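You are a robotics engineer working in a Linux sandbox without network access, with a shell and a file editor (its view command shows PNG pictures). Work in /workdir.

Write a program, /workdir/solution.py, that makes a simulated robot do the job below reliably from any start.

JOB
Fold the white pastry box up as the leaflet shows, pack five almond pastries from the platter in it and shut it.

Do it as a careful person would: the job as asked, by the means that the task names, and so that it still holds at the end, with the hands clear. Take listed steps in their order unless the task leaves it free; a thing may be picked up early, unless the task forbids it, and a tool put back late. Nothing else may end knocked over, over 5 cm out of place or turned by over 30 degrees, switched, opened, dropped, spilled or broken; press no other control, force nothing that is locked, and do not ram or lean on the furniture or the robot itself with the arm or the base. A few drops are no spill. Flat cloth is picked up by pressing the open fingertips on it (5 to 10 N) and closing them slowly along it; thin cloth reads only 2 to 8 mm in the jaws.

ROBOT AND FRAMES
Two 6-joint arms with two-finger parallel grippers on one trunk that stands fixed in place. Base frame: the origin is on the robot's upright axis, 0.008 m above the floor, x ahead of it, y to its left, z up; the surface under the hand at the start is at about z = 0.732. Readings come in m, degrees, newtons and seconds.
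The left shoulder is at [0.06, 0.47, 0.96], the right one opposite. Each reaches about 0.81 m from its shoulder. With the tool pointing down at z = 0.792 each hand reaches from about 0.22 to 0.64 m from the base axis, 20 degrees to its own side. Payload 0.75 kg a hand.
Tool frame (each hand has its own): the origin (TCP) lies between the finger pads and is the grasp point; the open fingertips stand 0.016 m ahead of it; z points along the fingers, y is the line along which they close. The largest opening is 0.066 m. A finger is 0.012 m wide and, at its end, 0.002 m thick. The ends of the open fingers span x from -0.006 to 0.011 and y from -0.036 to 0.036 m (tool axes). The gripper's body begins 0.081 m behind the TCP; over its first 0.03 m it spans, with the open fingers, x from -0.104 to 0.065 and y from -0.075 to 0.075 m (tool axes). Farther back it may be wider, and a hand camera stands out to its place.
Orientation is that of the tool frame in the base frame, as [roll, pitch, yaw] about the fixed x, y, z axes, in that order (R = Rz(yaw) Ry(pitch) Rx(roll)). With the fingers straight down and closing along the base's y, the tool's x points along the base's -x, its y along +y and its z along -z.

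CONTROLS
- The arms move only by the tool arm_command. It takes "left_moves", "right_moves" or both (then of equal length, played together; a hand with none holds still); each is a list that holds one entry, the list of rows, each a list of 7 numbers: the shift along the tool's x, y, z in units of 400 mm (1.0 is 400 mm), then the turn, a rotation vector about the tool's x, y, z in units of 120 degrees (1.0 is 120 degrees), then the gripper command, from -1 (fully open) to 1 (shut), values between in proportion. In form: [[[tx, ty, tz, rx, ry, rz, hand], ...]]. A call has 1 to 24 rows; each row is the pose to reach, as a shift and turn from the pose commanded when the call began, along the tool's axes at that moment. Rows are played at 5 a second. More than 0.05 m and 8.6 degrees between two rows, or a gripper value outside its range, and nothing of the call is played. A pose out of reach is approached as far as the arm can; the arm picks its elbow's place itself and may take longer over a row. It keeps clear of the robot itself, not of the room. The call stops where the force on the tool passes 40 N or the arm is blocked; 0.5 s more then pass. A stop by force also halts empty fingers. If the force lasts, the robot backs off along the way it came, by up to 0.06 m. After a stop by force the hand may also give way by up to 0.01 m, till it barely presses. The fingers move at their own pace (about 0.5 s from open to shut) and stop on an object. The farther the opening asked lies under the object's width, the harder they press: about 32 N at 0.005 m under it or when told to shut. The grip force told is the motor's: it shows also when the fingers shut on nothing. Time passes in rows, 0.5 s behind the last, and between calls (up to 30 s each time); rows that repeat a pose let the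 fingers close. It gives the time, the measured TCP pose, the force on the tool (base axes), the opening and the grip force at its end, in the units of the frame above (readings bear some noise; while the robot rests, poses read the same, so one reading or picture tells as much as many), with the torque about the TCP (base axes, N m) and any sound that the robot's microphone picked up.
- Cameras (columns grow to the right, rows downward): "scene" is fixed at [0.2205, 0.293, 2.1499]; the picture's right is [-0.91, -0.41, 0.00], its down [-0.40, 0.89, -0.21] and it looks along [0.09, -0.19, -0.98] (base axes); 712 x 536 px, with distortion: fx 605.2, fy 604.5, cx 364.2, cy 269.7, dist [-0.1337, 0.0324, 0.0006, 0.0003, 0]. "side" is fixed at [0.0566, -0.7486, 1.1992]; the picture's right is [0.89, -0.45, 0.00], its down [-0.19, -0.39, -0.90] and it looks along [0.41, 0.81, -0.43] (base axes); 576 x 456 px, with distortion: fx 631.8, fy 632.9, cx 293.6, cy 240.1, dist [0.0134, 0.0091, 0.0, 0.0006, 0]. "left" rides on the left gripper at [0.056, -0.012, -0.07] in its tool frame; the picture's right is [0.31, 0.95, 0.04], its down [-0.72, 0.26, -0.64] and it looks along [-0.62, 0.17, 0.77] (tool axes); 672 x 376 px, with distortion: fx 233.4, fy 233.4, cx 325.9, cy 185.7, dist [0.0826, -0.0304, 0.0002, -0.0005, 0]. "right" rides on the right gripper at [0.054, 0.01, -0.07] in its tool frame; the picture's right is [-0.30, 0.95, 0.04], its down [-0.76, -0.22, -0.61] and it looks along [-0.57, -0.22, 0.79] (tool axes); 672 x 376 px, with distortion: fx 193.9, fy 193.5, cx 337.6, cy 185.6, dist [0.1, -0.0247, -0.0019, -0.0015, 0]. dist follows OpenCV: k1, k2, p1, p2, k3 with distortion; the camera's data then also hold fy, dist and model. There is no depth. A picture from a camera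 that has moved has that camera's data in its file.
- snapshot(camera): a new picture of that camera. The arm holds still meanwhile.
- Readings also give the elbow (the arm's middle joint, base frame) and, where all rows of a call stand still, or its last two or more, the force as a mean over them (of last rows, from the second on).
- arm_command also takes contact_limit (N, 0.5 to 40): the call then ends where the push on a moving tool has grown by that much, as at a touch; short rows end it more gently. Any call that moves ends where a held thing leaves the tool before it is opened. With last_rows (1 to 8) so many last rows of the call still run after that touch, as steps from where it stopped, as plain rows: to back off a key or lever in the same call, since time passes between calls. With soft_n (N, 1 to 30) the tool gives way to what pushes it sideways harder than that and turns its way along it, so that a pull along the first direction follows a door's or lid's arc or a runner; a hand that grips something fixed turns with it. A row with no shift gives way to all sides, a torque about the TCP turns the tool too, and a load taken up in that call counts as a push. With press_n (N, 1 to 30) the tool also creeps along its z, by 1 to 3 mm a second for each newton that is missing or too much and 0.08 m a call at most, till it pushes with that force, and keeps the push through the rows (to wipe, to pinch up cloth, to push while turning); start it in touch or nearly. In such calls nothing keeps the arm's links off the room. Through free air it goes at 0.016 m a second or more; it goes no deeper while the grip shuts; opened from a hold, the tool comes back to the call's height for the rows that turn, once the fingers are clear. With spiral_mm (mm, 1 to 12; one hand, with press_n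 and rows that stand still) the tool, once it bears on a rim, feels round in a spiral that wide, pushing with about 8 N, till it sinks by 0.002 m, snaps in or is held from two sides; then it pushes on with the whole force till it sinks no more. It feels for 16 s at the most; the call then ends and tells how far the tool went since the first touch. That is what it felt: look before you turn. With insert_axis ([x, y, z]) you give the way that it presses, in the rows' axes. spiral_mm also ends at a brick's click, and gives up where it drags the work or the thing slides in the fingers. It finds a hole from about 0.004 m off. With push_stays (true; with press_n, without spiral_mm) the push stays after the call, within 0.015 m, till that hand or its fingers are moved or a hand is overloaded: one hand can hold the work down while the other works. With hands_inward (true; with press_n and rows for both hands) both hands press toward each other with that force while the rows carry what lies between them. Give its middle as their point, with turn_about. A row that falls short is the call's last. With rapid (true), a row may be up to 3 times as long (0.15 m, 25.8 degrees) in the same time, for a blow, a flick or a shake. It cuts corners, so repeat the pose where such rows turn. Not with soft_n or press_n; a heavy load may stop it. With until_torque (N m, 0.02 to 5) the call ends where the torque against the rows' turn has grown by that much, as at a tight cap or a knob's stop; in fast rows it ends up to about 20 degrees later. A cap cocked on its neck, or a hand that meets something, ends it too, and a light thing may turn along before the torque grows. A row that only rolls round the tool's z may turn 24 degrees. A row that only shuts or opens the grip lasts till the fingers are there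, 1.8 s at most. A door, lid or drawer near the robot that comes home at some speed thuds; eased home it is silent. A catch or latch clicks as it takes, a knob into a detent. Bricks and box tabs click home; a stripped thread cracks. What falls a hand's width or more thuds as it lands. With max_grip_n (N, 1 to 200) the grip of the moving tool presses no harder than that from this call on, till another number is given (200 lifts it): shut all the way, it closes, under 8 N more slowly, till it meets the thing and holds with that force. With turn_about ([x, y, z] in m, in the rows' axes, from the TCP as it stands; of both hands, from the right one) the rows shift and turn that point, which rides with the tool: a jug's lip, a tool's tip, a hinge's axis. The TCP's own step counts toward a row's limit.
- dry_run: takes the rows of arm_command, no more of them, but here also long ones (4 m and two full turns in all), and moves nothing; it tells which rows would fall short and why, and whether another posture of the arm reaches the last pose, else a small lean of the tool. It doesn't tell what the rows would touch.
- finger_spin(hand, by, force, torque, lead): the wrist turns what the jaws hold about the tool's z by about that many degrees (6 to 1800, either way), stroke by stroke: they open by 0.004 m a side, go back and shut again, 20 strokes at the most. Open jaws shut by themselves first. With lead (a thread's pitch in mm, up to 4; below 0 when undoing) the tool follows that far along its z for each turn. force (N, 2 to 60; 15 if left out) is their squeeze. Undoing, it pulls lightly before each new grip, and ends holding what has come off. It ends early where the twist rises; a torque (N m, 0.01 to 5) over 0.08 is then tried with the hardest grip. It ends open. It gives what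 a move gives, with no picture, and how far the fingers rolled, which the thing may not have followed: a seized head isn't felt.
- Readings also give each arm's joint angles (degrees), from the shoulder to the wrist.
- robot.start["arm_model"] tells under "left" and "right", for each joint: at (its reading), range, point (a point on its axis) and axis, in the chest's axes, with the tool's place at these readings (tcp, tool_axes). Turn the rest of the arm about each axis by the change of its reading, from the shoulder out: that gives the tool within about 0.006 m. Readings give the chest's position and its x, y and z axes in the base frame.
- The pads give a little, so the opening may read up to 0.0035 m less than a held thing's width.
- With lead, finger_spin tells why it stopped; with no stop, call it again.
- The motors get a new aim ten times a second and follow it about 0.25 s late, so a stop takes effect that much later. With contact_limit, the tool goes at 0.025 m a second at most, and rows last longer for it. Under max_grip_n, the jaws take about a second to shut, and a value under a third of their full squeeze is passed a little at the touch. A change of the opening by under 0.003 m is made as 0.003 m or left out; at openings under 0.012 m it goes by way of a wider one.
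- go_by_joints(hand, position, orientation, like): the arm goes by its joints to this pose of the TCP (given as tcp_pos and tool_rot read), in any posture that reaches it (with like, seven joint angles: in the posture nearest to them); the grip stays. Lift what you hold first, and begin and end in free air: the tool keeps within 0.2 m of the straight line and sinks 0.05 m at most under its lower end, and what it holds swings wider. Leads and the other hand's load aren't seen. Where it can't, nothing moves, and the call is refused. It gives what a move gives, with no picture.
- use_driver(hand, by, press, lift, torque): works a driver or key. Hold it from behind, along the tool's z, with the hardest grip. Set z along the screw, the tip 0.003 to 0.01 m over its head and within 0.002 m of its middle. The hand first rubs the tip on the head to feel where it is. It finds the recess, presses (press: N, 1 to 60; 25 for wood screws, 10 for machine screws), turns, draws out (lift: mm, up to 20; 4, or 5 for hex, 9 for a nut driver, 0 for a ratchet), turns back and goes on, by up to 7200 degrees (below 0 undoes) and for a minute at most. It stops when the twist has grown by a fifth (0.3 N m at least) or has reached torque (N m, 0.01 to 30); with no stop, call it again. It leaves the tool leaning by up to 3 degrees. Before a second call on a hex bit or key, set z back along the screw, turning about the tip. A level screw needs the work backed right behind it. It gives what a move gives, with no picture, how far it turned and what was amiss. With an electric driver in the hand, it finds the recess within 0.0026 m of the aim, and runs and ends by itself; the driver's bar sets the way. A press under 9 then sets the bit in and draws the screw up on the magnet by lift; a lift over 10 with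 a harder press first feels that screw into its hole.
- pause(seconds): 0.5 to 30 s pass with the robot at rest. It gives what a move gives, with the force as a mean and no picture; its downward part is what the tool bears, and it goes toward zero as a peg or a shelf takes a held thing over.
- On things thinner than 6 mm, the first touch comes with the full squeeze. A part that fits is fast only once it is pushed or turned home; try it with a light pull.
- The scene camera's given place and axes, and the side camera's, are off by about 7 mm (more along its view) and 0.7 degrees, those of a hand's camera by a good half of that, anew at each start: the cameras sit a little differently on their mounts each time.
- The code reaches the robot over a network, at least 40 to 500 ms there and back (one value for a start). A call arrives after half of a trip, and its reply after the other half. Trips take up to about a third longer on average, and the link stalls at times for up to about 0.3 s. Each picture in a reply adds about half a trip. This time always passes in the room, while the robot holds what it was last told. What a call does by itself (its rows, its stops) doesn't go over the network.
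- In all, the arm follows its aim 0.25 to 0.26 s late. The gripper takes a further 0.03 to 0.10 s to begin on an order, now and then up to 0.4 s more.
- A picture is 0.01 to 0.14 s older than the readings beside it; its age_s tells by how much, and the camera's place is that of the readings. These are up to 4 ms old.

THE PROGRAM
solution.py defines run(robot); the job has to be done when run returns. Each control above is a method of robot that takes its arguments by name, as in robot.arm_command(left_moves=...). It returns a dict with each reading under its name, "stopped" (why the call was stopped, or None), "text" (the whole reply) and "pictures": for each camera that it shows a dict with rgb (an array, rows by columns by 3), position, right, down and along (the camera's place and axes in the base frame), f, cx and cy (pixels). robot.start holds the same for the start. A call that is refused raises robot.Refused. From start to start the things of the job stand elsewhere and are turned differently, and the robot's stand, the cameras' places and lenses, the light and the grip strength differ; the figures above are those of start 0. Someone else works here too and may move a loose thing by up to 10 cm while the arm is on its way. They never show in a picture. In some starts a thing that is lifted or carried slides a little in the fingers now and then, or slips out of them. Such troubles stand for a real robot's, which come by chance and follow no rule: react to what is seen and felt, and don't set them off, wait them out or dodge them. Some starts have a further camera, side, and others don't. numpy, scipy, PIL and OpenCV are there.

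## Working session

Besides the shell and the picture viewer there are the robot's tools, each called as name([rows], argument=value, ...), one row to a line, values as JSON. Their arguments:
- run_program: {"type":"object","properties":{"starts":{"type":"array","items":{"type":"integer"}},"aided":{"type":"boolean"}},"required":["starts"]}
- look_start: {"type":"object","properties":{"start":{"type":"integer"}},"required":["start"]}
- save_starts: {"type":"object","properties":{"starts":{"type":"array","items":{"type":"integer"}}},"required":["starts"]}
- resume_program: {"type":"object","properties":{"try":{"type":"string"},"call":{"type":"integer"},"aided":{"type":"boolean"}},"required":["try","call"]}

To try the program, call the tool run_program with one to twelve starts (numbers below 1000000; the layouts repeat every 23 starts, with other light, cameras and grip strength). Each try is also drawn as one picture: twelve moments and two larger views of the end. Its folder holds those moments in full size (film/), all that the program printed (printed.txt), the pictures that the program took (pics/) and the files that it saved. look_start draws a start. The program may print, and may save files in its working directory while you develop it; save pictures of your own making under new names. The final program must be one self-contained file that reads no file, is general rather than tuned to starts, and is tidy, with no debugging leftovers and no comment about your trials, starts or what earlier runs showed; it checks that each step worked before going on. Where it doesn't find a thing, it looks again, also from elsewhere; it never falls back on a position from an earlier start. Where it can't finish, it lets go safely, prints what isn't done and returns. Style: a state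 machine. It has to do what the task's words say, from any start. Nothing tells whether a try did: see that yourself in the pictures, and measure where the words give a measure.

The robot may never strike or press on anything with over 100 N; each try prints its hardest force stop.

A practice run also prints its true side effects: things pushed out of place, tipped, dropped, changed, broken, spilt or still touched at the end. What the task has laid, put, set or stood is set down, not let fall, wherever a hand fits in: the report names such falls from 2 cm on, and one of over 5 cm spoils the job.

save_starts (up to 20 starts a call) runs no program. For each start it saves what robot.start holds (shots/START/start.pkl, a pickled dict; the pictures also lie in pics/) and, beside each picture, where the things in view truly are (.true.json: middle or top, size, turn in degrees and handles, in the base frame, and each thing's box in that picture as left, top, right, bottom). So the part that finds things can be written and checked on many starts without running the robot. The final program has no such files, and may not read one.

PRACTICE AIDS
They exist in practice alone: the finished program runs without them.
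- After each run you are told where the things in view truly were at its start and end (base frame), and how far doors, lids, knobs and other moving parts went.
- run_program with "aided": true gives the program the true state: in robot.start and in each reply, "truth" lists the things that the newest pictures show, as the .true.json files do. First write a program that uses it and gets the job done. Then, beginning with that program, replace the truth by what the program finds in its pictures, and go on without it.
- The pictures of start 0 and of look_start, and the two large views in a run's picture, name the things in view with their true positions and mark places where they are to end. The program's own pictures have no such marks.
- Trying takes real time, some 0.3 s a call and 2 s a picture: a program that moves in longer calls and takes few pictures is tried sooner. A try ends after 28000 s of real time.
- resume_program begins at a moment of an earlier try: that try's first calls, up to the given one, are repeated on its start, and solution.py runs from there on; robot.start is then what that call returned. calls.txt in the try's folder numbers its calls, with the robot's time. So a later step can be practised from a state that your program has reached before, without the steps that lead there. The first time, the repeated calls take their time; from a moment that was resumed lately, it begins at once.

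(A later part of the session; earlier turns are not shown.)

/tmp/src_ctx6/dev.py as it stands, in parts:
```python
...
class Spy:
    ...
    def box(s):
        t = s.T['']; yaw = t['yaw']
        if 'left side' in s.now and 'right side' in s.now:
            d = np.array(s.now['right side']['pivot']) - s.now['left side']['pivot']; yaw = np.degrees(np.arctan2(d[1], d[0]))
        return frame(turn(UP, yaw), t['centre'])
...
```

```bash
cd /workdir && cut -c1-220 runs/060_start2/out.txt | grep -v ' sight ' | head -330
```

```text
calib error [-0.2 -0.2  0.4 -1.1] [ 0.6  0.2  0.1 -1.9 -0.3  1.2] [ 1.5  0.5 -0.2 -3.7 -0.8 -4.4] [-0.7  0.4 -0.9  4.9  9.7 16.5]
 78 t120 >> lift_ear near back ear
 81 lifted l-130,107,22 e-1,1,0 F-3,8,8 g54/0 B412,194,741 0/0 lbe=37
 89 see ?l ?f ?fs ?fbe ?fw B413,192,741 0/0 lbe=21
 89 t153 >> raise_by_ear near
 93 top l-128,119,18 e-1,1,-1 F-9,4,11 g42/22 B415,190,742 0/0 lbe=14 ls=53
100 see ?l ?f ?fs ?fbe ?fw B419,190,741 0/0 lbe=22 ls=26
100 t178 >> turn_up near side
103 shut l-132,-2,20 e-2,0,0 F-1,-1,1 g14/16 B417,191,741 0/0 ls=55
104 top 56 l-95,-1,24 e0,2,-3 F-10,6,4 g5/10 B405,192,742 0/1 bw=-3 lbe=6 ls=126
112 see ?l ?f ?fs ?fbe ?fw B402,191,741 0/0 bw=-0 lbe=11 ls=76
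112 t207 >> lift_ear far back ear
115 lifted l127,108,21 e0,2,-1 F2,3,12 g54/3 B401,187,741 -1/0 rbe=49
122 see ?l ?f ?fs ?fbe ?fw B401,184,741 -1/0 rbe=23
122 t234 >> raise_by_ear far
125 top l128,116,16 e-2,2,-2 F1,-1,11 g42/22 B398,183,742 0/0 rbe=13 rs=52
132 see ?l ?f ?nw ?fbe ?fw B391,186,741 -1/0 rbe=18 rs=25
132 t257 >> turn_up far side
135 shut l131,0,21 e0,0,0 F14,-9,5 g12/18 B393,185,741 -1/0 rs=57
136 top 58 l90,-2,19 e-5,3,-9 F4,-2,5 g2/23 B404,187,742 1/0 rbe=1 rs=136
147 see ?b ?l ?f ?fbe ?fw B411,188,741 -2/0 rbe=8 rs=78
147 t289 >> twist_ear far back ear
150 twisted l129,64,27 e-2,8,-3 F-16,10,14 g10/23 B408,152,741 15/0 ls=74 rbe=152 rs=42
158 see ?l ?f ?fbe ?fw B398,162,741 8/0 rbe=78 rs=60
158 t328 >> twist_ear near back ear
158 t328 >> drag 445,159/17
161 dragged l4,25,1 e-8,-2,0 F-15,7,14 g60/0 B428,158,741 8/0 
168 see ?b ?l ?f ?nw ?fbe ?fw B431,159,741 7/0 
168 t347 >> twist_ear near back ear
171 twisted l-105,57,31 e1,3,1 F-1,2,15 g2/23 B427,158,741 6/0 lbe=154 ls=73
179 see ?b ?l ?f ?nw ?fbe ?fw B427,159,741 6/0 lbe=88 ls=76
179 t383 >> twist_ear near front ear
183 twisted l-103,-58,29 e1,1,-1 F7,-11,8 g2/23 B413,173,741 13/0 lfe=151 ls=74
192 see ?l ?f ?nw ?fbe ?fw B412,174,741 13/0 lfe=83 ls=76
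192 t424 >> twist_ear far front ear
192 t424 >> drag 351,224/39
195 dragged l4,43,1 e3,-1,1 F10,-6,6 g59/0 B343,205,741 14/0 
202 see ?b ?l ?f ?nw ?fw B341,205,741 14/0 
202 t446 >> twist_ear far front ear
202 t446 >> drag 349,282/29
205 dragged l5,43,1 e-3,-3,1 F6,-9,8 g59/0 B340,262,741 16/0 
212 see ?b ?l ?f ?nw ?fw B340,264,741 17/0 
212 t464 >> twist_ear far front ear
212 t464 >> drag 348,283/28
215 dragged l2,36,1 e-2,-3,1 F4,-6,2 g59/0 B341,271,741 17/0 
221 see ?b ?l ?f ?nw ?fw B341,272,741 17/0 
221 t481 >> twist_ear far front ear
226 twisted l110,-58,30 e-2,-2,0 F13,-8,10 g4/23 B349,292,741 9/0 rfe=146 rs=54
236 see ?b ?l ?f ?nw ?fw B348,291,741 9/0 rfe=83 rs=60
236 t524 >> raise_front
236 t524 >> drag 419,261/9
239 dragged l2,29,1 e-7,1,0 F-13,5,15 g59/0 B412,262,741 10/0 
246 see ?l ?f ?fbe ?fw B415,261,741 11/0 
246 t544 >> raise_front
246 t544 >> drag 422,258/7
249 dragged l-1,31,1 e-6,2,0 F-13,5,16 g59/0 B419,259,741 10/0 
255 see ?l ?f ?fbe ?fw B422,258,741 10/0 
255 t560 >> raise_front
259 under l-115,3,18 e-1,1,-2 F6,-8,-7 g2/23 r-68,-190,-23 e0,-1,-2 F-8,-11,5 g0/18 B421,258,765 10/5 ls=73 rs=57
260 down l-116,2,12 e0,2,0 F-2,2,10 g2/23 r-70,-178,1 e2,-5,-6 F-10,-13,4 g0/18 B422,259,743 11/1 fw=14 iw=7 ls=75 rs=60 wt=8
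261 up l-115,1,13 e0,3,-1 F0,2,7 g2/24 r-67,-97,56 e4,-5,-4 F-13,-20,3 g0/19 B421,261,741 11/0 fw=89 iw=3 lfe=89 rfe=90 wt=4
272 see ?b ?l ?f ?fbe ?fw  fw=50 iw=1 rfe=87 wt=1
272 t605 >> crease_front
276 half l-25,-139,28 e-4,2,-9 F12,-12,4 g3/16 B421,255,741 10/0 fw=27 iw=29 wt=31
277 deep l-24,-142,13 e-1,1,-1 F-7,6,9 g5/23 B423,256,742 11/0 fw=15 iw=31 wt=44
278 creased l-24,-137,16 e-1,5,-2 F-3,2,23 g3/23 B424,252,741 10/0 iw=20 wt=109
289 see ?b ?l ?f ?fbe ?fw B424,253,741 11/0 fw=26 iw=14 wt=62
289 t657 >> lock_front
289 t657 >> drag 372,136/12
293 dragged l-16,16,1 e4,6,1 F-3,11,14 g59/0 B387,158,741 8/0 fw=25
300 see ?b ?l ?f ?nw ?fbe ?fw B385,154,741 8/0 
300 t684 >> lock_front
300 t684 >> drag 376,132/11
303 dragged l-3,30,1 e4,6,1 F-4,11,12 g59/0 B381,138,741 8/0 
309 see ?b ?l ?f ?nw ?fbe ?fw B380,134,741 7/0 
309 t701 >> lock_front
316 stood r2,-78,60 e2,0,5 F-7,-14,5 g45/1 B380,135,741 8/0 fw=79 lfe=100 rfe=112 rs=63 wt=66
317 12 N 163 r2,-80,56 e2,-2,4 F-4,-10,14 g45/2  fw=76 iw=17 lfe=102 ls=78 rfe=118 rs=69 wt=72
318 15 N 163 r2,-81,56 e3,-3,3 F-5,-10,16 g45/2  wt=74
319 18 N 163 r2,-81,56 e3,-3,3 F2,1,21 g45/1  fw=74
320 21 N 164 r2,-83,55 e2,-5,2 F1,-1,23 g45/0  fw=73 lfe=100 ls=80 wt=76
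321 24 N 164 r2,-83,55 e2,-5,2 F3,5,29 g45/2  rs=71 wt=78
322 24 N 165 r2,-83,55 e3,-5,2 F2,0,28 g45/1  
323 24 N 165 r2,-83,55 e3,-5,2 F2,0,27 g45/1  fw=71
324 24 N 165 r2,-84,54 e3,-6,1 F3,0,28 g45/2  wt=79
325 24 N 165 r2,-84,54 e3,-6,2 F2,-1,28 g45/1  
326 24 N 165 r2,-84,54 e3,-6,2 F2,-1,28 g45/2  
327 24 N 165 r2,-84,54 e3,-6,1 F2,-1,28 g45/1  lfe=99
328 24 N 165 r2,-84,54 e3,-6,1 F2,-2,28 g45/2  ls=81
329 24 N 166 r2,-85,54 e3,-7,1 F2,-2,29 g45/2  fw=69 wt=81
330 24 N 168 r2,-89,52 e3,-11,-1 F-5,-16,26 g45/1  fw=63 lfe=96 ls=84 rs=76 wt=88
331 24 N 173 r2,-90,50 e3,-12,-2 F-8,-20,28 g45/2  ls=86 rfe=122 rs=80 wt=91
332 17 N 178 r2,-86,50 e2,-9,0 F-8,-18,21 g45/1  fw=66 lfe=102 rfe=129 rs=83
333 10 N 182 r2,-83,49 e2,-5,1 F-8,-18,13 g45/1  fw=70 lfe=107 ls=89 rfe=136 rs=87
334 10 N 185 r2,-80,49 e2,-3,2 F-6,-14,11 g45/1  fw=73 lfe=111 rfe=141 rs=91
335 13 N 185 r2,-80,49 e2,-2,4 F-4,-10,15 g44/3  
336 16 N 186 r2,-80,49 e2,-2,4 F1,0,18 g43/3  ls=90
337 19 N 186 r2,-80,49 e2,-2,4 F6,12,26 g43/2  
338 22 N 186 r2,-80,49 e2,-2,4 F3,3,24 g43/4  
While locking the inner wall: the inner wall doesn't roll over
349 see ?b ?l ?f ?fbe ?fw B377,135,741 7/0 fw=35 iw=14 lfe=90 ls=77 rfe=87 rs=75 wt=62
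349 t776 >> lock_front
356 stood r2,-77,58 e3,0,3 F-6,-14,4 g44/0 B378,134,741 8/0 fw=83 iw=16 lfe=99 rfe=101 rs=77
357 12 N 167 r1,-81,53 e3,-4,0 F-4,-11,13 g44/1  fw=77 iw=20 ls=82 rs=81 wt=71
358 15 N 169 r1,-81,52 e3,-5,0 F-4,-11,16 g44/1  wt=73
359 18 N 174 r1,-83,51 e3,-7,-1 F-4,-11,19 g44/1  fw=74 lfe=96 ls=85 rfe=98 rs=85 wt=79
360 11 N 179 r1,-81,49 e3,-5,0 F-6,-15,13 g44/1  fw=76 lfe=98 ls=86 rfe=101 rs=87 wt=81
361 10 N 185 r1,-80,48 e3,-4,0 F-6,-13,10 g44/1  lfe=100 ls=89 rfe=103 rs=89 wt=84
362 10 N 189 r1,-80,47 e3,-4,2 F-7,-16,12 g44/1  fw=78 ls=91 rs=91 wt=87
363 13 N 189 r1,-80,47 e3,-4,4 F-6,-13,18 g43/4  
364 16 N 189 r1,-80,47 e3,-4,4 F6,8,26 g43/4  
365 19 N 190 r1,-81,46 e3,-4,4 F-4,-8,23 g43/4  
366 22 N 191 r2,-81,46 e3,-5,5 F-3,-7,28 g43/4  lfe=98
367 24 N 191 r1,-81,46 e3,-5,5 F-6,-13,30 g42/6  iw=22 lfe=95 rfe=97
368 24 N 191 r1,-81,46 e3,-5,5 F-6,-13,28 g42/6  lfe=92 rfe=93
369 24 N 191 r1,-82,46 e3,-5,5 F-9,-19,28 g42/6  lfe=89 rfe=90
370 24 N 191 r1,-82,46 e3,-5,5 F-10,-19,28 g42/5  
371 24 N 191 r1,-82,46 e3,-5,5 F-9,-19,28 g42/6  
372 24 N 191 r1,-82,46 e3,-5,5 F-10,-19,27 g42/6  
373 24 N 191 r1,-82,46 e3,-5,5 F-9,-20,28 g42/6  
374 24 N 191 r1,-82,46 e3,-5,5 F-9,-18,28 g42/6  rfe=89
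375 24 N 191 r1,-82,46 e3,-5,5 F-9,-19,28 g42/5  
376 24 N 191 r1,-82,46 e3,-5,5 F-9,-20,28 g42/5  
377 24 N 191 r1,-82,46 e3,-5,5 F-9,-20,28 g42/6  
378 24 N 191 r1,-82,46 e3,-5,5 F-9,-19,29 g42/6  
While locking the inner wall: the inner wall doesn't roll over
390 see ?b ?l ?f ?nw ?fw B374,134,741 7/0 fw=40 iw=14 lfe=88 ls=77 rfe=87 rs=76 wt=62
390 t853 >> lock_front
397 stood r3,-78,58 e2,0,3 F-7,-14,5 g44/0  fw=83 iw=16 lfe=99 rfe=100 wt=60
398 12 N 167 r3,-81,53 e2,-4,0 F-5,-9,12 g45/1  fw=78 iw=21 ls=81 rs=81 wt=70
399 15 N 171 r3,-81,52 e2,-4,0 F-4,-10,16 g45/1  wt=72
400 18 N 190 r2,-85,42 e1,-8,-8 F-2,-9,15 g45/2  fw=73 iw=30 lfe=95 ls=91 rfe=98 rs=91 wt=83
401 11 N 194 r2,-81,44 e1,-4,2 F-9,-20,15 g43/4  fw=77 iw=34 lfe=100 rfe=101 wt=80
402 14 N 195 r2,-80,43 e1,-3,4 F1,0,20 g43/6  iw=33
403 17 N 196 r2,-80,43 e1,-2,4 F-8,-15,21 g43/6  fw=79 iw=35
404 20 N 196 r2,-79,42 e1,-2,4 F-2,-3,22 g43/9  
405 23 N 197 r2,-79,42 e1,-1,4 F2,3,25 g43/8  iw=38 wt=77
406 24 N 201 r2,-78,39 e1,-1,2 F0,-2,24 g42/10  fw=82 iw=47 rfe=99 wt=72
407 17 N 203 r2,-78,38 e1,-1,4 F-1,-2,20 g41/8  iw=50 lfe=98
408 20 N 205 r2,-78,37 e1,-1,3 F-1,-2,22 g41/10  iw=54 rfe=98 wt=68
409 23 N 216 r2,-78,31 e1,-1,-1 F-2,-6,20 g35/10  fw=87 iw=84 wt=48
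410 16 N 251 r-8,-83,2 e-9,-8,-24 F-9,-15,3 g31/1  fw=88 iw=77 lfe=90 ls=89 rfe=90 rs=89 wt=83
411 low r-6,-79,1 e-6,-3,-6 F-11,-16,11 g33/0  iw=70
412 squeezed r-5,-87,1 e-6,1,-7 F6,15,2 g11/15  fw=90 iw=108 wt=70
413 home r-4,-88,1 e-5,0,-4 F5,14,23 g12/18  iw=110
425 see ?b ?l ?f ?nw ?fw B376,133,741 7/0 fw=52 iw=57 lfe=86 ls=83 rfe=86 rs=84 wt=55
425 t935 >> lock_front
431 stood r0,-81,52 e1,-3,-4 F-8,-15,2 g45/1 B376,133,741 8/0 fw=79 iw=53 lfe=104 ls=81 rfe=103 rs=81 wt=47
432 12 N 180 r-1,-82,46 e1,-6,-7 F-3,-9,9 g45/2 B377,133,741 8/0 fw=78 iw=59 lfe=102 ls=84 rfe=101 rs=84
433 10 N 187 r-1,-78,47 e1,-2,-1 F-5,-12,9 g45/1  fw=83 lfe=109 ls=87 rfe=108 rs=87
434 10 N 202 r0,-80,39 e0,-4,-5 F-6,-13,7 g42/1 B377,133,741 7/0 fw=81 iw=68 lfe=99 ls=92 rfe=97 rs=91 wt=55
435 10 N 208 r0,-79,36 e0,-3,2 F-8,-14,15 g39/3  fw=83 iw=82 rfe=91 rs=88 wt=43
436 10 N 215 r-1,-77,31 e0,-1,0 F-6,-12,10 g37/2  fw=87 iw=84 rfe=89 rs=85 wt=46
   ! 437 stopped in row 4 (right hand): the held thing left the tool; the commanded pose is now the measured one
437 10 N 234 r-3,-78,19 e-1,-3,-8 F6,11,1 g33/2 B377,133,741 8/0 lfe=89 ls=86 rs=87 wt=61
   ! 438 stopped in row 4 (right hand): the held thing left the tool; the commanded pose is now the measured one
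438 10 N 249 r-2,-84,18 e0,-4,1 F3,7,1 g22/2 B377,134,741 8/0 iw=88 ls=88 wt=73
439 low r-1,-77,12 e1,-1,5 F-3,-8,7 g32/2  iw=77
440 squeezed r-4,-87,4 e-5,1,-4 F7,18,0 g9/22 B375,134,741 7/0 fw=90 iw=109 rs=88 wt=71
   ! 441 heard: click, click
441 home r-3,-89,3 e-1,-1,-2 F0,1,10 g10/23 B377,134,741 8/0 iw=101 wt=80
451 see ?b ?l ?f ?nw ?fw B378,135,741 8/0 
451 t995 >> seat_front
455 top l-1,-85,51 e0,2,0 F4,-6,16 g60/0  iw=96 wt=83
456 top l-1,-83,50 e-1,3,-1 F-1,3,26 g60/0  iw=89 rfe=91 wt=90
464 see ?b ?l ?f ?fbe ?fw  
464 t1022 >> take_front 402,132/-7
467 pinch r0,-88,1 e0,-2,-5 F0,0,11 g8/23 B378,133,741 8/0 
present 0.8 2 412,123,760 12,1,13
472 see ?b ?l ?f ?fbe ?fw B407,120,765 13/15 
472 tipped r-1,-85,-22 e-7,1,-5 F2,6,10 g8/23  
472 t1042 >> fold_aloft far wing
475 shut l120,233,63 e1,2,-2 F22,0,-4 g2/23 r0,-85,-21 e-6,0,-6 F2,4,8 g8/23 B406,119,764 14/15 rlw=36
476 top l94,232,63 e-3,-2,-1 F2,-3,4 g2/23 r0,-85,-22 e-6,0,-6 F2,6,7 g8/23 B408,119,764 13/15 rlw=140
present 0.8 1 401,119,779 25,2,11
483 see ?b ?l ?f ?fbe ?fw B404,108,783 12/28 rlw=81
483 tipped r-1,-79,-40 e2,-7,-5 F11,9,4 g8/23  
483 t1076 >> fold_aloft near wing
486 shut l-120,212,115 e-1,3,-1 F-4,2,-7 g2/23 r0,-79,-40 e1,-6,-6 F8,5,2 g9/23 B404,109,783 11/27 llw=38
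487 top l-95,213,114 e1,2,0 F-9,6,2 g2/23 r0,-79,-41 e1,-6,-6 F6,5,2 g8/23 B402,109,784 12/28 llw=140
present 0.8 1 379,134,756 10,1,8
495 see ?b ?l ?f ?nw ?fw B388,122,759 8/11 llw=81
495 tipped r0,-86,-16 e6,-12,-5 F-2,-13,8 g8/24  
495 t1109 >> fold_aloft flap
498 shut l0,318,71 e1,4,0 F7,8,-5 g2/18 r0,-87,-15 e5,-11,-6 F-3,-12,10 g9/23 B387,123,757 7/10 l=4 lf=36
499 top l3,304,74 e1,1,2 F-7,5,2 g2/18 r-1,-87,-15 e5,-11,-6 F-2,-10,9 g9/23 B387,123,757 8/10 lf=97
present 0.8 1 371,129,740 0,0,10
510 see ?b ?l ?f ?fbe ?fw B369,136,741 9/0 l=-1 lf=52
510 t1147 >> press_over near wing
510 t1147 >> drag 380,137/4
513 dragged l3,32,1 e-6,0,1 F-12,7,14 g59/0 B374,134,741 9/0 
519 see ?b ?l ?f ?fbe ?fw B377,134,741 9/0 
519 t1163 >> press_over near wing
519 t1163 >> drag 384,135/5
522 dragged l1,32,1 e-7,1,1 F-12,8,14 g59/0 B379,133,741 9/0 
529 see ?l ?f ?fbe ?fw B383,131,741 9/0 
529 t1180 >> press_over near wing
529 t1180 >> drag 390,128/6
533 dragged l0,31,1 e-4,2,1 F-7,4,14 g59/0 B387,128,741 9/0 
540 see ?l ?f ?fbe ?fw B389,127,741 9/0 
540 t1198 >> press_over near wing
540 t1198 >> drag 391,124/7
544 dragged l-1,31,1 e-3,3,1 F-10,11,16 g59/0 B390,126,741 9/0 
551 see ?l ?f ?fbe ?fw B392,124,741 9/0 
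551 t1216 >> press_over near wing
555 over l-75,241,12 e0,1,-1 F-5,3,14 g4/13 B391,124,741 9/0 llw=157 ls=89
564 see ?b ?l ?f ?fbe ?fw B392,125,741 9/0 llw=93
564 t1253 >> press_over far wing
567 over l75,241,10 e-3,2,-3 F6,-2,9 g5/13 B391,126,741 10/0 rlw=159
575 see ?b ?l ?f ?fbe ?fw B388,125,741 9/0 rlw=92
575 t1289 >> drag 359,64/5
578 dragged l-5,25,2 e5,5,1 F-3,11,11 g59/0 B369,76,741 7/0 
585 see ?b ?l ?f ?fbe ?fw B367,73,741 7/0 
585 t1309 >> lift_lid
593 lifted l107,188,76 e0,-1,0 F10,-7,-4 g2/23  iw=96 l=15 rbe=81 wt=83
601 see ?b ?f ?fbe ?fw B368,75,741 7/0 bw=18 l=7 rbe=87
601 t1349 >> stand_lid
609 up l-1,40,187 e0,1,0 F-7,6,3 g40/0  bw=90 l=22
620 see ?b ?fs ?ffe ?fbe ?fw B368,76,741 7/0 bw=42 l=9
   pastries 1 138,-258,16/155/0
625 slot 0 right 1.0 gap 0.051 tilt [  0. -26.]  
625 t1413 >> move_pastry
627 at r139,-258,5 e0,-1,-2 F-2,-1,4 g51/0  
628 grip r139,-259,2 e0,-1,-4 F-3,-2,0 g29/2  
630 down r0,62,9 e0,0,-2 F-6,-14,5 g29/3  rbe=90
637 see ?b ?fs ?ffe ?fbe ?fw B368,75,741 7/0 
   pastries 1 37,-326,16/-26/0
642 slot 0 right 1.0 gap 0.051 tilt [ 0. 26.]  
642 t1447 >> move_pastry
644 at r35,-327,5 e-2,-1,-1 F-3,-2,4 g51/0  
645 grip r37,-327,5 e0,-1,-2 F-1,-2,2 g30/2  
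647 down r0,65,16 e1,4,5 F-5,-9,6 g30/3 B369,76,741 7/0 
654 see ?b ?fs ?ffe ?fbe ?fw  
   pastries 1 -2,-390,16/135/0
659 slot 0 right 1.0 gap 0.050 tilt [  0. -26.]  
659 t1482 >> move_pastry
661 at r-2,-390,6 e-1,0,-1 F-1,0,5 g49/0  
662 grip r-3,-391,5 e-1,0,-2 F8,6,-2 g30/3  
664 down r1,70,27 e1,9,16 F-6,-11,11 g30/4  
671 see ?b ?fs ?ffe ?fbe ?fw  bw=40
   pastries 1 87,-288,16/-29/0
676 slot 0 right 1.0 gap 0.051 tilt [ 0. 26.]  
676 t1517 >> move_pastry
678 at r86,-290,5 e-1,-2,-2 F-2,-2,4 g51/0  
679 grip r86,-289,4 e-1,-2,-2 F-4,-2,4 g29/4  
681 down r3,67,33 e5,10,22 F-3,-5,13 g30/6 B370,80,741 7/0 bw=32
688 see ?b ?fs ?ffe ?fbe ?fw  
   pastries 1 159,-215,16/-25/0
693 slot 0 right 1.0 gap 0.052 tilt [10. 26.]  
693 t1552 >> move_pastry
695 at r157,-215,6 e-3,-1,-3 F-12,-10,6 g52/0  
696 grip r159,-214,6 e-1,-1,-4 F1,0,3 g30/3  
697 down r2,63,23 e3,5,12 F-7,-14,11 g30/3 B371,82,741 7/0 
704 see ?b ?f ?fbe ?fw  l=8
   pastries 1 1,47,33/9/36
713 see ?b ?f ?fbe ?fw  
   pastries 1 1,47,33/9/36
722 see ?b ?f ?fbe ?fw  
   pastries 1 1,47,33/9/36
731 see ?b ?f ?fbe ?fw  
   pastries 1 1,47,33/9/36
740 see ?b ?f ?fbe ?fw  
   pastries 1 1,47,33/9/36
749 see ?b ?f ?fbe ?fw  
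   pastries 1 1,47,33/9/36
758 see ?b ?f ?fbe ?fw  
   pastries 1 1,47,33/9/36
767 see ?b ?f ?fbe ?fw  
   pastries 1 1,47,33/9/36
776 see ?b ?f ?fbe ?fw  
   pastries 1 1,47,33/9/36
785 see ?b ?f ?fbe ?fw  
   pastries 1 1,47,33/9/36
794 see ?b ?f ?fbe ?fw  
   pastries 1 1,47,33/9/36
803 see ?b ?f ?fbe ?fw  
   pastries 1 1,47,33/9/36
812 see ?b ?f ?fbe ?fw  
   pastries 1 1,47,33/9/36
821 see ?b ?f ?fbe ?fw  
Not done: packing the pastries, shutting the box
```

```bash
cd /workdir && cut -c1-170 runs/060_start3/out.txt | grep -v ' sight ' | sed 's/ ?[a-z]*//g' | grep -v ' N [0-9]' | head -150
```

```text
calib error [ 0.5 -0.5  1.2 -0. ] [-0.8 -0.2 -0.   1.8  0.7 -2.8] [-0.8 -0.  -0.1  2.1  0.8 -2.2] [ 0.6  0.3  0.   7.2 -3.9 -7.4]
 78 t122 >> lift_ear near back ear
 81 lifted l-131,105,20 e-1,0,-2 F-8,10,9 g48/0 B470,227,737 21/0 lbe=19
 89 see B473,221,737 21/0 lbe=15
 89 t156 >> raise_by_ear near
 92 top l-127,119,20 e-2,2,-1 F-12,4,12 g42/21 B473,220,737 21/0 lbe=7 ls=52
 99 see B477,219,737 20/0 lbe=21 ls=26
 99 t180 >> turn_up near side
102 shut l-131,-1,22 e1,-1,0 F2,-1,2 g12/20 B478,218,737 19/0 ls=58
103 top 60 l-91,0,22 e-2,3,-6 F-15,7,5 g2/28 B460,214,739 19/1 bw=-3 lbe=1 lfe=-2 ls=136
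112 see B462,212,737 20/0 bw=-0 lbe=8 ls=78
112 t214 >> lift_ear far back ear
112 t214 >> drag 425,234/20
115 dragged l-2,33,2 e2,-2,0 F14,-8,6 g59/0 B430,230,737 19/0 
121 see B428,231,737 19/0 
121 t231 >> lift_ear far back ear
124 lifted l128,109,23 e0,2,-1 F-18,13,17 g53/8 B429,225,737 18/0 rbe=49
131 see B432,221,737 18/0 rbe=23
131 t258 >> raise_by_ear far
134 top l130,116,19 e-1,3,-2 F4,0,12 g42/20 B431,218,737 20/0 rbe=14 rs=52
141 see B424,220,737 18/0 rbe=23 rs=25
141 t281 >> turn_up far side
143 shut l129,-1,24 e-1,-2,2 F6,-3,5 g11/24 B426,220,737 18/0 rs=60
144 top 62 l95,-2,27 e-3,1,-3 F3,-4,4 g6/9 B430,224,737 19/0 bw=-2 rbe=4 rs=124
154 see B436,227,737 17/0 bw=-0 rbe=12 rs=72
154 t312 >> turn_up far side
157 shut l111,1,2 e2,1,-2 F23,-7,1 g2/28 B439,229,737 17/0 rs=78
158 top 90 l115,0,10 e4,2,8 F1,-2,21 g17/28 B432,229,738 17/1 bw=-4 rs=115
168 see B435,228,737 17/0 bw=0 rbe=10 rs=73
168 t353 >> turn_up far side
172 shut l111,0,2 e1,2,-2 F20,-7,1 g2/27 B436,230,737 17/0 rs=78
173 top 91 l115,0,9 e4,2,8 F1,1,22 g16/28 B431,230,738 17/1 bw=-3 rs=115
183 see B433,230,737 16/0 bw=0 rs=73
183 t394 >> turn_up far side
187 shut l112,-1,2 e2,0,-2 F23,-7,0 g2/28 B436,231,737 17/0 rs=78
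188 top 90 l115,-1,9 e4,2,8 F2,-1,21 g16/28 B430,232,738 17/1 bw=-3 rs=116
198 see B432,233,737 16/0 bw=0 rs=73
198 t436 >> turn_up far side
202 shut l111,0,2 e1,1,-2 F21,-7,2 g2/28 B434,234,737 16/0 rs=78
203 top 90 l115,0,9 e4,2,8 F2,-1,22 g16/28 B429,234,738 16/1 bw=-3 rs=115
213 see B431,235,737 15/0 bw=0 rs=73
213 t478 >> turn_up far side
217 shut l112,0,4 e2,0,0 F22,-7,3 g2/26 B433,236,737 15/0 rs=78
218 top 90 l109,-1,4 e0,1,2 F3,-4,14 g3/28 B429,236,737 15/0 rbe=0 rs=132
228 see B430,236,737 15/0 rbe=9 rs=79
228 t520 >> twist_ear far back ear
231 twisted l99,59,29 e-4,2,-2 F-14,5,13 g2/28 B445,226,737 22/0 rbe=149 rs=76
239 see B445,225,737 22/0 rbe=82
239 t555 >> twist_ear near back ear
242 twisted l-103,56,32 e1,4,1 F-6,6,15 g2/28 B439,218,737 17/0 lbe=152
250 see B439,217,737 17/0 lbe=86
250 t590 >> twist_ear near front ear
254 twisted l-102,-61,29 e2,1,-1 F9,-11,8 g2/28 B421,232,737 25/0 lfe=149
263 see B420,233,737 25/0 lfe=82
263 t630 >> twist_ear far front ear
263 t630 >> drag 391,253/29
266 dragged l0,35,2 e2,-2,0 F12,-8,6 g59/0 B394,247,737 26/0 
272 see B393,248,737 26/0 
272 t647 >> twist_ear far front ear
275 twisted l96,-62,30 e-3,-2,-1 F2,-3,11 g3/28 B407,288,737 9/0 rfe=140 rs=74
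284 see B407,289,737 9/0 rfe=73
284 t684 >> twist_ear far front ear
287 twisted l101,-60,30 e-5,-2,-1 F-19,4,13 g3/28 B419,311,737 -1/0 rfe=146 rs=72
297 see  rfe=80
297 t720 >> raise_front
297 t720 >> drag 423,217/7
300 dragged l-7,18,2 e0,8,0 F-9,11,14 g59/0 B425,236,737 0/0 
306 see B426,231,737 0/0 
306 t739 >> raise_front
310 under l-115,2,20 e-1,2,-2 F5,-6,-7 g2/28 r-68,-193,-23 e0,-4,-4 F-10,-16,4 g0/22 B425,232,760 -1/5 ls=74 rs=69
311 down l-116,1,15 e-2,4,0 F-4,7,8 g2/28 r-68,-182,5 e3,-6,-6 F-11,-20,4 g0/22 B425,235,737 0/0 fw=18 iw=8 ls=77 rs=72 wt=10
312 up l-116,2,15 e-2,5,0 F-5,7,9 g2/28 r-68,-98,55 e3,-5,-6 F-14,-27,2 g0/22  fw=88 iw=2 lfe=89 rfe=89 wt=4
322 see  fw=50 rfe=88 wt=1
322 t785 >> crease_front
326 half l-25,-143,26 e-6,2,-12 F14,-14,2 g2/19 B424,233,737 -1/0 fw=23 iw=53 wt=13
327 deep l-24,-146,13 e-2,2,-3 F-10,10,7 g3/28 B427,235,737 -2/0 fw=11 iw=64 wt=17
328 creased l-23,-144,18 e0,3,-1 F1,3,20 g2/28 B425,231,737 0/0 fw=14 iw=108 wt=22
337 see B426,235,737 -1/0 fw=26 iw=64 wt=10
337 t834 >> lock_front
337 t834 >> drag 453,92/1
341 dragged l-2,19,2 e2,8,1 F-13,16,14 g59/0 B456,111,737 0/0 fw=24
349 see B455,107,737 0/0 
349 t864 >> lock_front
349 t864 >> drag 456,118/13
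352 dragged l-4,37,2 e0,-2,0 F13,-12,6 g60/0 B453,109,737 1/0 
359 see  
359 t885 >> lock_front
359 t885 >> drag 453,121/14
362 dragged l-2,35,2 e0,-2,0 F14,-12,6 g59/0 B449,113,737 1/0 
368 see B449,114,737 1/0 
368 t905 >> lock_front
368 t905 >> drag 458,116/14
371 dragged l-6,30,2 e-6,-1,0 F-14,8,16 g59/0 B451,113,737 1/0 
377 see B456,113,737 2/0 
377 t924 >> lock_front
377 t924 >> drag 461,116/13
380 dragged l-1,30,2 e-2,-2,0 F7,-6,6 g59/0 B455,113,737 2/0 
386 see  
386 t943 >> lock_front
386 t943 >> drag 461,116/13
389 dragged l-5,30,2 e-4,-2,0 F7,-9,11 g60/0 B456,113,737 2/0 
395 see B457,113,737 2/0 
395 t962 >> lock_front
395 t962 >> drag 462,117/13
398 dragged l-1,31,2 e-2,-1,0 F1,-2,4 g60/0 B456,114,737 2/0 
404 see  
404 t982 >> lock_front
404 t982 >> drag 462,117/13
407 dragged l2,33,2 e1,1,0 F9,-8,5 g60/0 B455,114,737 2/0 
413 see B455,115,737 2/0 
413 t1001 >> lock_front
413 t1001 >> drag 461,118/13
416 dragged l-6,31,2 e-4,-3,0 F5,-9,11 g60/0 B457,114,737 2/0 
422 see B457,115,737 2/0 
422 t1020 >> lock_front
422 t1020 >> drag 463,118/13
425 dragged l-5,31,2 e-4,-2,0 F7,-9,8 g60/0 B458,114,737 2/0 
431 see B459,115,737 2/0 
431 t1039 >> lock_front
431 t1039 >> drag 462,116/12
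434 dragged l-5,30,2 e-3,0,0 F-1,-1,11 g59/0  
440 see B460,114,737 2/0 
440 t1058 >> lock_front
440 t1058 >> drag 464,115/12
443 dragged l-5,30,2 e-3,0,0 F7,-7,9 g59/0  
449 see  
Not done: locking the inner wall, folding the wings and the flap, raising the lid, packing the pastries, shutting the box
```

```bash
cd /workdir && cut -c1-170 runs/060_start9/out.txt | grep -v ' sight ' | sed 's/ ?[a-z]*//g' | head -150
```

```text
calib error [ 0.3 -3.1  0.6 -0. ] [-0.4 -0.1  0.1  1.2  0.9 -0.6] [ 0.2 -0.2  0.2 -0.2  0.6 -1.3] [ 0.2  0.3 -0.3  4.   6.9 15.6]
 78 t97 >> lift_ear near back ear
 78 t97 >> drag 401,81/-1
 81 dragged l4,33,2 e-9,-1,1 F-15,10,14 g60/0 B395,76,748 10/0 
 88 see B400,76,748 10/0 
 88 t118 >> lift_ear near back ear
 88 t118 >> drag 408,86/2
 91 dragged l2,35,2 e-9,-3,0 F-9,0,14 g60/0 B402,77,748 10/0 
 97 see B406,79,748 10/0 
 97 t130 >> lift_ear near back ear
 97 t130 >> drag 411,72/4
100 dragged l3,31,2 e-2,5,1 F-11,12,16 g59/0 B408,75,748 9/0 
106 see B412,72,748 9/0 
106 t142 >> lift_ear near back ear
109 lifted l-130,107,23 e0,2,0 F-7,17,14 g53/8 B413,66,748 9/0 lbe=48
117 see B415,61,748 10/0 lbe=22
117 t167 >> raise_by_ear near
117 t167 >> drag 420,55/4
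120 dragged l2,31,2 e-3,4,0 F-15,15,16 g59/0 B418,57,748 9/0 
127 see B419,56,748 9/0 
127 t182 >> raise_by_ear near
130 top l-131,118,19 e-4,3,-2 F-14,13,10 g43/19 B421,56,748 9/0 lbe=13 ls=53
137 see B428,55,748 8/0 lbe=17 ls=25
137 t202 >> turn_up near side
140 shut l-120,1,29 e7,1,7 F3,0,5 g4/20 B423,56,748 9/0 ls=80
141 top 79 l-93,1,19 e-2,2,-5 F-18,15,9 g2/31 B424,55,749 8/0 lbe=-1 lfe=-3 ls=138
149 see B424,55,748 9/0 lbe=4 lfe=-1 ls=79
149 t230 >> lift_ear far back ear
149 t230 >> drag 352,114/16
152 dragged l-3,41,2 e4,0,1 F12,-12,6 g59/0 B357,104,748 10/0 
159 see B356,104,748 10/0 
159 t245 >> lift_ear far back ear
159 t245 >> drag 341,109/12
162 dragged l-2,33,2 e3,0,1 F13,-10,7 g59/0 B345,107,748 10/0 
168 see  
168 t257 >> lift_ear far back ear
171 lifted l128,109,23 e1,2,-1 F-16,20,16 g52/9 B345,102,748 9/0 rbe=48
179 see B347,97,748 9/0 rbe=22
179 t283 >> raise_by_ear far
182 top l127,116,18 e0,2,-2 F4,-2,9 g43/19 B347,97,749 10/0 rbe=11 rs=53
189 see B339,98,748 8/0 rbe=17 rs=25
189 t303 >> turn_up far side
192 shut l124,2,25 e-4,-1,3 F7,-6,8 g9/30 B344,96,748 8/0 rs=65
193 top 66 l87,1,20 e-2,3,-8 F3,-3,4 g2/31 B352,100,749 9/0 rbe=1 rfe=-2 rs=136
202 see B356,100,748 8/0 rbe=8 rs=78
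202 t334 >> twist_ear far back ear
205 twisted l99,58,31 e-5,1,0 F-13,7,14 g2/31 B367,91,748 13/0 rbe=151
213 see B368,90,748 14/0 rbe=83 rs=76
213 t364 >> twist_ear near back ear
213 t364 >> drag 387,86/6
216 dragged l3,33,2 e-7,2,0 F-13,12,14 g59/0 B381,82,748 13/0 
222 see B385,80,748 13/0 
222 t378 >> twist_ear near back ear
222 t378 >> drag 395,74/11
225 dragged l1,31,2 e-4,3,0 F-14,12,15 g59/0 B391,75,748 13/0 
232 see B394,72,748 13/0 
232 t393 >> twist_ear near back ear
236 twisted l-104,56,29 e0,5,-2 F-4,12,10 g3/31 B385,63,748 6/0 lbe=150 ls=77
244 see B386,60,748 6/0 lbe=83 ls=79
244 t424 >> twist_ear near front ear
248 twisted l-104,-60,29 e1,1,-1 F7,-16,9 g2/31 B373,78,748 14/0 lfe=150
257 see B372,78,748 14/0 lfe=81
257 t459 >> twist_ear far front ear
257 t459 >> drag 349,184/21
260 dragged l0,45,2 e-2,-3,1 F8,-12,6 g59/0 B350,165,748 17/0 
268 see B350,166,748 17/0 
268 t477 >> twist_ear far front ear
268 t477 >> drag 343,182/19
272 dragged l0,35,2 e-1,-2,0 F9,-11,5 g59/0 B343,175,748 17/0 
279 see B343,177,748 17/0 
279 t492 >> twist_ear far front ear
283 twisted l95,-63,31 e-4,-2,0 F0,-2,10 g3/31 B363,215,748 1/0 rfe=140 rs=73
292 see B363,216,748 1/0 rfe=74
292 t526 >> twist_ear far front ear
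295 twisted l103,-63,31 e-4,-3,0 F-18,8,14 g3/31 B379,240,748 -9/0 rfe=146 rs=69
305 see B379,241,748 -10/0 rfe=79
305 t557 >> raise_front
305 t557 >> drag 404,228/-13
308 dragged l0,31,2 e-7,2,0 F-15,9,16 g60/0 B398,230,748 -10/0 
315 see B402,228,748 -10/0 
315 t571 >> raise_front
319 under l-117,1,19 e-3,1,-3 F8,0,-8 g2/31 r-67,-195,-23 e1,-5,-3 F-7,-16,3 g0/23 B402,231,772 -10/5 ls=75 rs=66
320 down l-117,-1,14 e-1,4,-1 F-7,12,21 g2/31 r-69,-184,6 e4,-6,-5 F-6,-20,5 g0/21 B404,234,748 -9/0 fw=16 iw=9 ls=78 rs=69 wt=10
321 up l-118,0,14 e-1,4,-1 F-5,8,16 g2/32 r-70,-98,57 e3,-3,-3 F-10,-25,1 g0/22 B405,233,748 -9/0 fw=91 iw=3 lfe=92 rfe=92 wt=4
331 see  fw=51 lfe=90 rfe=88 wt=1
331 t612 >> crease_front
335 half l-24,-146,28 e-5,2,-11 F11,-14,3 g2/28 B402,234,748 -10/0 fw=18 iw=61 wt=13
336 deep l-23,-150,12 e-2,2,-3 F-4,4,6 g7/3 B404,238,749 -10/0 fw=10 iw=63 wt=10
337 creased l-23,-144,17 e-1,4,-2 F2,1,18 g2/27 B400,231,748 -8/0 fw=13 iw=103 wt=28
346 see B402,233,748 -8/0 fw=27 iw=60 wt=12
346 t661 >> lock_front
346 t661 >> drag 408,111/-11
350 dragged l1,21,2 e0,8,1 F-10,14,15 g59/0 B411,127,748 -9/0 fw=25
357 see B411,122,748 -9/0 
357 t686 >> lock_front
362 stood r2,-77,60 e2,1,4 F-6,-14,6 g44/0  fw=87 iw=63 rfe=102
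363 12 N 161 r2,-77,59 e2,0,5 F-2,-8,13 g46/4  iw=66 rfe=105 rs=71
364 15 N 164 r2,-77,58 e2,0,4 F0,-2,16 g46/4  iw=68
365 18 N 165 r2,-77,56 e2,0,2 F3,3,17 g46/4  iw=71 rs=73
366 21 N 167 r2,-78,55 e2,-1,1 F1,0,20 g46/6  iw=74
367 24 N 167 r2,-80,55 e2,-3,1 F-2,-8,21 g46/6  fw=84 iw=77
368 24 N 170 r2,-80,53 e2,-3,0 F-2,-9,22 g46/6  iw=79 rs=76
369 24 N 173 r2,-80,53 e2,-3,0 F-1,-9,21 g46/6  iw=81 rs=77
370 24 N 179 r2,-78,50 e2,-2,-1 F-2,-9,21 g46/6  fw=87 iw=84 lfe=92 rfe=109 rs=80 wt=14
371 17 N 182 r2,-77,50 e2,0,1 F-3,-10,16 g46/4  fw=89 lfe=95 ls=80 rfe=112 rs=82
372 20 N 184 r2,-76,50 e2,0,2 F-3,-12,20 g46/4  iw=86
373 23 N 186 r2,-75,49 e2,1,1 F-3,-13,20 g44/5  iw=88 rfe=114 rs=85 wt=15
374 24 N 205 r1,-79,38 e1,-2,-8 F12,23,22 g42/3  iw=101 lfe=89 ls=82 rfe=106 rs=92 wt=20
375 17 N 207 r1,-75,37 e1,0,3 F0,0,20 g37/4 B411,121,748 -9/0 
376 20 N 209 r1,-75,35 e1,1,3 F-3,-9,20 g36/8  fw=91 iw=104 lfe=92 wt=18
377 23 N 210 r1,-75,35 e1,1,4 F-1,-2,23 g36/15  
378 24 N 210 r1,-74,35 e1,1,5 F-2,-2,24 g36/14  
379 24 N 211 r1,-74,34 e1,1,4 F1,1,24 g36/14  rfe=104
380 24 N 215 r1,-76,33 e1,-1,4 F6,15,27 g33/18  iw=109 rfe=102
381 24 N 219 r1,-76,33 e1,-2,6 F-2,-5,25 g31/25  iw=111
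382 24 N 222 r2,-79,33 e1,-3,7 F-8,-14,28 g29/18 B411,122,748 -9/0 iw=114 ls=84 rfe=99
383 24 N 227 r2,-79,32 e2,-3,8 F2,7,30 g27/26  iw=117 rfe=98 wt=20
384 17 N 230 r2,-80,31 e2,-3,9 F-9,-18,21 g26/17  wt=21
While locking the inner wall: the inner wall doesn't roll over
394 see B409,122,748 -9/0 fw=52 iw=69 lfe=88 ls=79 rfe=86 rs=78 wt=12
394 t753 >> lock_front
398 stood r1,-79,56 e1,-1,-1 F-6,-15,4 g45/0 B409,121,748 -9/0 fw=83 iw=75
399 12 N 174 r1,-80,50 e1,-4,-4 F-2,-10,10 g46/2  iw=85
400 10 N 181 r1,-78,50 e1,-2,-1 F-4,-13,9 g46/2  fw=84 iw=89 lfe=91 rfe=91 rs=80
401 10 N 186 r1,-77,49 e1,-1,0 F-5,-15,9 g46/1  fw=86 iw=92 lfe=93 ls=81 rfe=93
402 10 N 201 r1,-79,40 e1,-2,-5 F-4,-14,6 g43/2  iw=103 lfe=89 ls=84 rfe=89 rs=84 wt=16
403 10 N 220 r0,-81,29 e0,-4,-7 F0,-1,6 g40/1  fw=88 iw=114 rs=86 wt=21
404 10 N 237 r-1,-78,20 e-1,-3,-5 F-3,-8,8 g30/1  fw=90 iw=123 ls=86 wt=23
405 low r-3,-77,2 e-3,-1,-6 F4,10,7 g34/0  fw=89 iw=118 wt=20
406 squeezed r-3,-77,1 e-6,2,-9 F11,28,-2 g33/27 B405,113,748 -9/0 iw=125 wt=15
407 home r-3,-78,4 e-7,1,-3 F2,7,7 g32/31 B404,113,748 -9/0 fw=90
   ! 409 stopped in row 7 (right hand): the force on the tool passed its limit at 40 N (the readings are from after the stop); the commanded pose is now the measured one
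While locking the inner wall: stopped in row 7 (right hand): the force on the tool passed its limit at 40 N (the readings are from after the stop); the commanded pose is 
420 see B401,112,748 -10/0 fw=52 iw=75 ls=79 rfe=88 rs=78 wt=12
420 t806 >> lock_front
424 stood r1,-80,55 e1,-2,-1 F-5,-15,3 g44/0  fw=82 iw=77
425 12 N 174 r1,-82,50 e1,-4,-4 F-2,-10,10 g44/2  iw=86
426 10 N 182 r1,-79,49 e1,-2,-2 F-4,-12,10 g44/2  fw=85 iw=90 lfe=92 ls=81 rfe=92 rs=81
427 10 N 202 r0,-81,39 e0,-4,-9 F-5,-16,6 g44/2  iw=104 lfe=89 ls=84 rfe=89 rs=84 wt=16
428 10 N 227 r-1,-82,24 e-1,-5,-11 F-7,-16,6 g39/0  fw=90 iw=121 ls=86 rs=86 wt=21
429 10 N 238 r-1,-80,22 e-1,-2,1 F-8,-14,13 g27/8  iw=124 wt=22
430 low r-2,-78,3 e-2,-2,-5 F-4,-9,8 g34/0  iw=119 wt=20
431 squeezed r-2,-78,1 e-5,2,-8 F10,27,-4 g33/27 B396,104,748 -10/0 iw=126 wt=14
432 home r-3,-78,4 e-7,1,-3 F0,6,19 g32/30 B396,103,748 -10/0 
   ! 434 stopped in row 8 (right hand): the force on the tool passed its limit at 40 N (the readings are from after the stop); the commanded pose is now the measured one
While locking the inner wall: stopped in row 8 (right hand): the force on the tool passed its limit at 40 N (the readings are from after the stop); the commanded pose is 
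444 see B391,125,748 -9/0 fw=52 iw=75 ls=79 rfe=87 rs=78 wt=12
444 t855 >> lock_front
448 stood r2,-80,55 e1,-2,-2 F-5,-15,2 g44/0  fw=82 iw=78
449 12 N 176 r2,-81,49 e1,-4,-5 F-2,-9,9 g45/2  iw=88 rs=80
```

```bash
cd /workdir
head -40 runs/060_start0/out.txt | cut -c1-150; grep -v sight runs/060_start4/out.txt | head -30 | cut -c1-150; grep -v sight runs/060_start1/out.txt | tail -32 | cut -c1-190; ls runs/060_start0/pics | head -70 | tr '\n' ' '
```

```text
  6 sight [0.] B383,141,733 4/0 
  9 sight [0.3 0.4]  
 12 sight [0.4 0.4 0.3]  
 15 sight [0.5 0.4 1.3]  
 18 sight [0.6 1.8 0.6]  
 21 sight [2.2 0.5 1. ]  
 24 sight None  
 27 sight None  
 30 sight None  
 33 sight [0.9 1.4 0.9]  
 36 sight [1.3 1.1 0.8]  
 39 sight [1.3 1.2 1.3]  
 43 sight None  
 46 sight None  
 49 sight None  
 52 sight None  
 55 sight None  
 58 sight None  
 61 sight [1.2 1.3 0.1]  
 64 sight [1.3 0.3 0.4]  
 67 sight [0.8 2.  1.9]  
 70 sight [2.8 1.6 4.4]  
 73 sight [1.3 3.2 3.9]  
 76 sight [2.5 3.7 0.7]  
While finding the flat box: the right hand's views of the box don't agree
 81 sight [0.1]  
 84 sight [0.5 0.2]  
 87 sight [0.7 0.5 0.5]  
 90 sight [0.5 0.5 0.3]  
 93 sight [0.4 0.3 1.3]  
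 96 sight [0.6 1.7 0.8]  
 99 sight [2.3 0.8 1.1]  
102 sight None  
105 sight None  
108 sight [0.8 2.1 0.6]  
111 sight [1.9 1.1 1. ]  
114 sight [1.1 1.  0.9]  
118 sight None  
121 sight None  
124 sight None  
calib error [-0.4  2.  -2.1 -0.5] [ 1.8  0.2 -0.4 -3.6 -0.7  2. ] [-0.3  0.3 -0.4 -0.3  1.2  0.5] [ 0.   0.4  0.5  2.4 -8.5  2.4]
 78 t97 >> lift_ear near back ear
 81 lifted l-127,108,21 e-1,-2,-2 F-5,7,8 g50/0 B456,261,733 11/0 lbe=20
 89 see ?l ?f ?fs ?fbe ?fw B457,260,733 11/0 
 89 t126 >> raise_by_ear near
 92 top l-125,116,20 e-1,1,0 F-11,2,7 g43/19 B455,259,733 11/0 lbe=14 ls=53
100 see ?l ?f ?fs ?fbe ?fw B458,259,733 11/0 lbe=22 ls=25
100 t149 >> turn_up near side
103 shut l-125,-1,26 e4,-1,5 F0,5,9 g8/30 B455,259,733 11/0 ls=66
104 top 68 l-88,-2,22 e-1,2,-3 F-14,5,5 g2/33 B444,259,736 10/1 bw=-3 lbe=1 lfe=-2 ls=136
112 see ?l ?f ?fs ?fbe ?fw B443,258,733 11/0 bw=-0 lbe=8 ls=78
112 t176 >> lift_ear far back ear
115 lifted l127,114,20 e0,4,1 F-18,12,18 g48/0 B444,256,733 10/0 
122 see ?l ?f ?fs ?fbe ?fw B445,253,733 10/0 
122 t197 >> raise_by_ear far
125 top l136,116,15 e-3,2,-6 F5,-1,5 g30/0 B434,250,733 11/0 
132 see ?l ?f ?fs ?fbe ?fw B429,248,733 11/0 
132 t217 >> turn_up far side
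134 shut l123,6,5 e-6,5,-17 F18,-5,-6 g0/26 B432,248,733 11/0 
135 top 90 l81,3,11 e-4,3,-8 F3,-1,3 g0/26  
144 see ?l ?f ?fs ?fbe ?fw  
144 t245 >> twist_ear far back ear
147 twisted l98,60,19 e-8,4,-11 F-16,3,4 g0/26  
155 see ?l ?f ?fs ?fbe ?fw  
155 t276 >> twist_ear near back ear
159 twisted l-101,60,32 e2,4,2 F4,0,21 g2/33 B425,239,733 8/0 lbe=153
167 see ?b ?l ?f ?fbe ?fw B425,237,733 7/0 lbe=85
167 t309 >> twist_ear near front ear
171 twisted l-100,-55,31 e3,4,0 F8,-4,12 g2/33 B414,248,733 12/0 lfe=153
180 see ?l ?f ?nw ?fbe ?fw B413,248,733 12/0 lfe=85
calib error [ 0.2  1.8 -0.4 -0.7] [ 0.1  0.1 -0.3 -0.1 -0.1  3.8] [ 0.8  0.5 -0.6 -2.4 -0.2  1.8] [  0.3  -0.1  -0.1 -10.1   1.4   2. ]
 78 t91 >> lift_ear near back ear
 78 t91 >> drag 419,229/9
 81 dragged l0,33,2 e-7,1,1 F-16,4,17 g60/0 B412,226,751 9/0 
 88 see ?b ?l ?f ?fs ?fbe ?fw B416,226,751 9/0 
 88 t110 >> lift_ear near back ear
 91 lifted l-131,102,23 e-1,2,1 F-9,13,17 g57/5 B417,224,751 9/0 lbe=52
   ! 92 stopped in row 2 (left hand): the held thing left the tool; the commanded pose is now the measured one
                                                   ~~~~~~~~~~~~~^^^^^^^^^^^^^^^^^^^^
  File "solution.py", line 1915, in g
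    return f(x, *a, **k)
  File "solution.py", line 1173, in lift_ear
    self.play(path.to(straddle(H, inner, 24, OPEN), OPEN, push=0, rows=2))
    ~~~~~~~~~^^^^^^^^^^^^^^^^^^^^^^^^^^^^^^^^^^^^^^^^^^^^^^^^^^^^^^^^^^^^^
  File "solution.py", line 438, in play
    reply = self.take(self.robot.arm_command(**moves, **options))
                      ~~~~~~~~~~~~~~~~~~~~~~^^^^^^^^^^^^^^^^^^^^
  File "solution.py", line 1873, in f
    s.n += 1; o = getattr(s.r, name)(**kw); s.upd(o)
                  ~~~~~~~~~~~~~~~~~~^^^^^^
           ~~~~~~~~~~~~^^
Refused: row 1 steps farther than a row can; nothing moved

000_left.json 000_left.png 000_right.json 000_right.png 000_scene.json 000_scene.png 000_side.json 000_side.png 004_scene.json 004_scene.png 008_left.json 008_left.png 011_left.json 011_left.png 015_left.json 015_left.png 018_left.json 018_left.png 022_left.json 022_left.png 025_left.json 025_left.png 029_left.json 029_left.png 032_left.json 032_left.png 036_left.json 036_left.png 040_left.json 040_left.png 043_left.json 043_left.png 047_left.json 047_left.png 052_right.json 052_right.png 055_right.json 055_right.png 059_right.json 059_right.png 062_right.json 062_right.png 066_right.json 066_right.png 069_right.json 069_right.png 073_right.json 073_right.png 076_right.json 076_right.png 080_right.json 080_right.png 083_right.json 083_right.png 087_right.json 087_right.png 091_right.json 091_right.png 094_scene.json 094_scene.png 098_left.json 098_left.png 101_left.json 101_left.png 105_left.json 105_left.png 108_left.json 108_left.png 112_left.json 112_left.png 
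```

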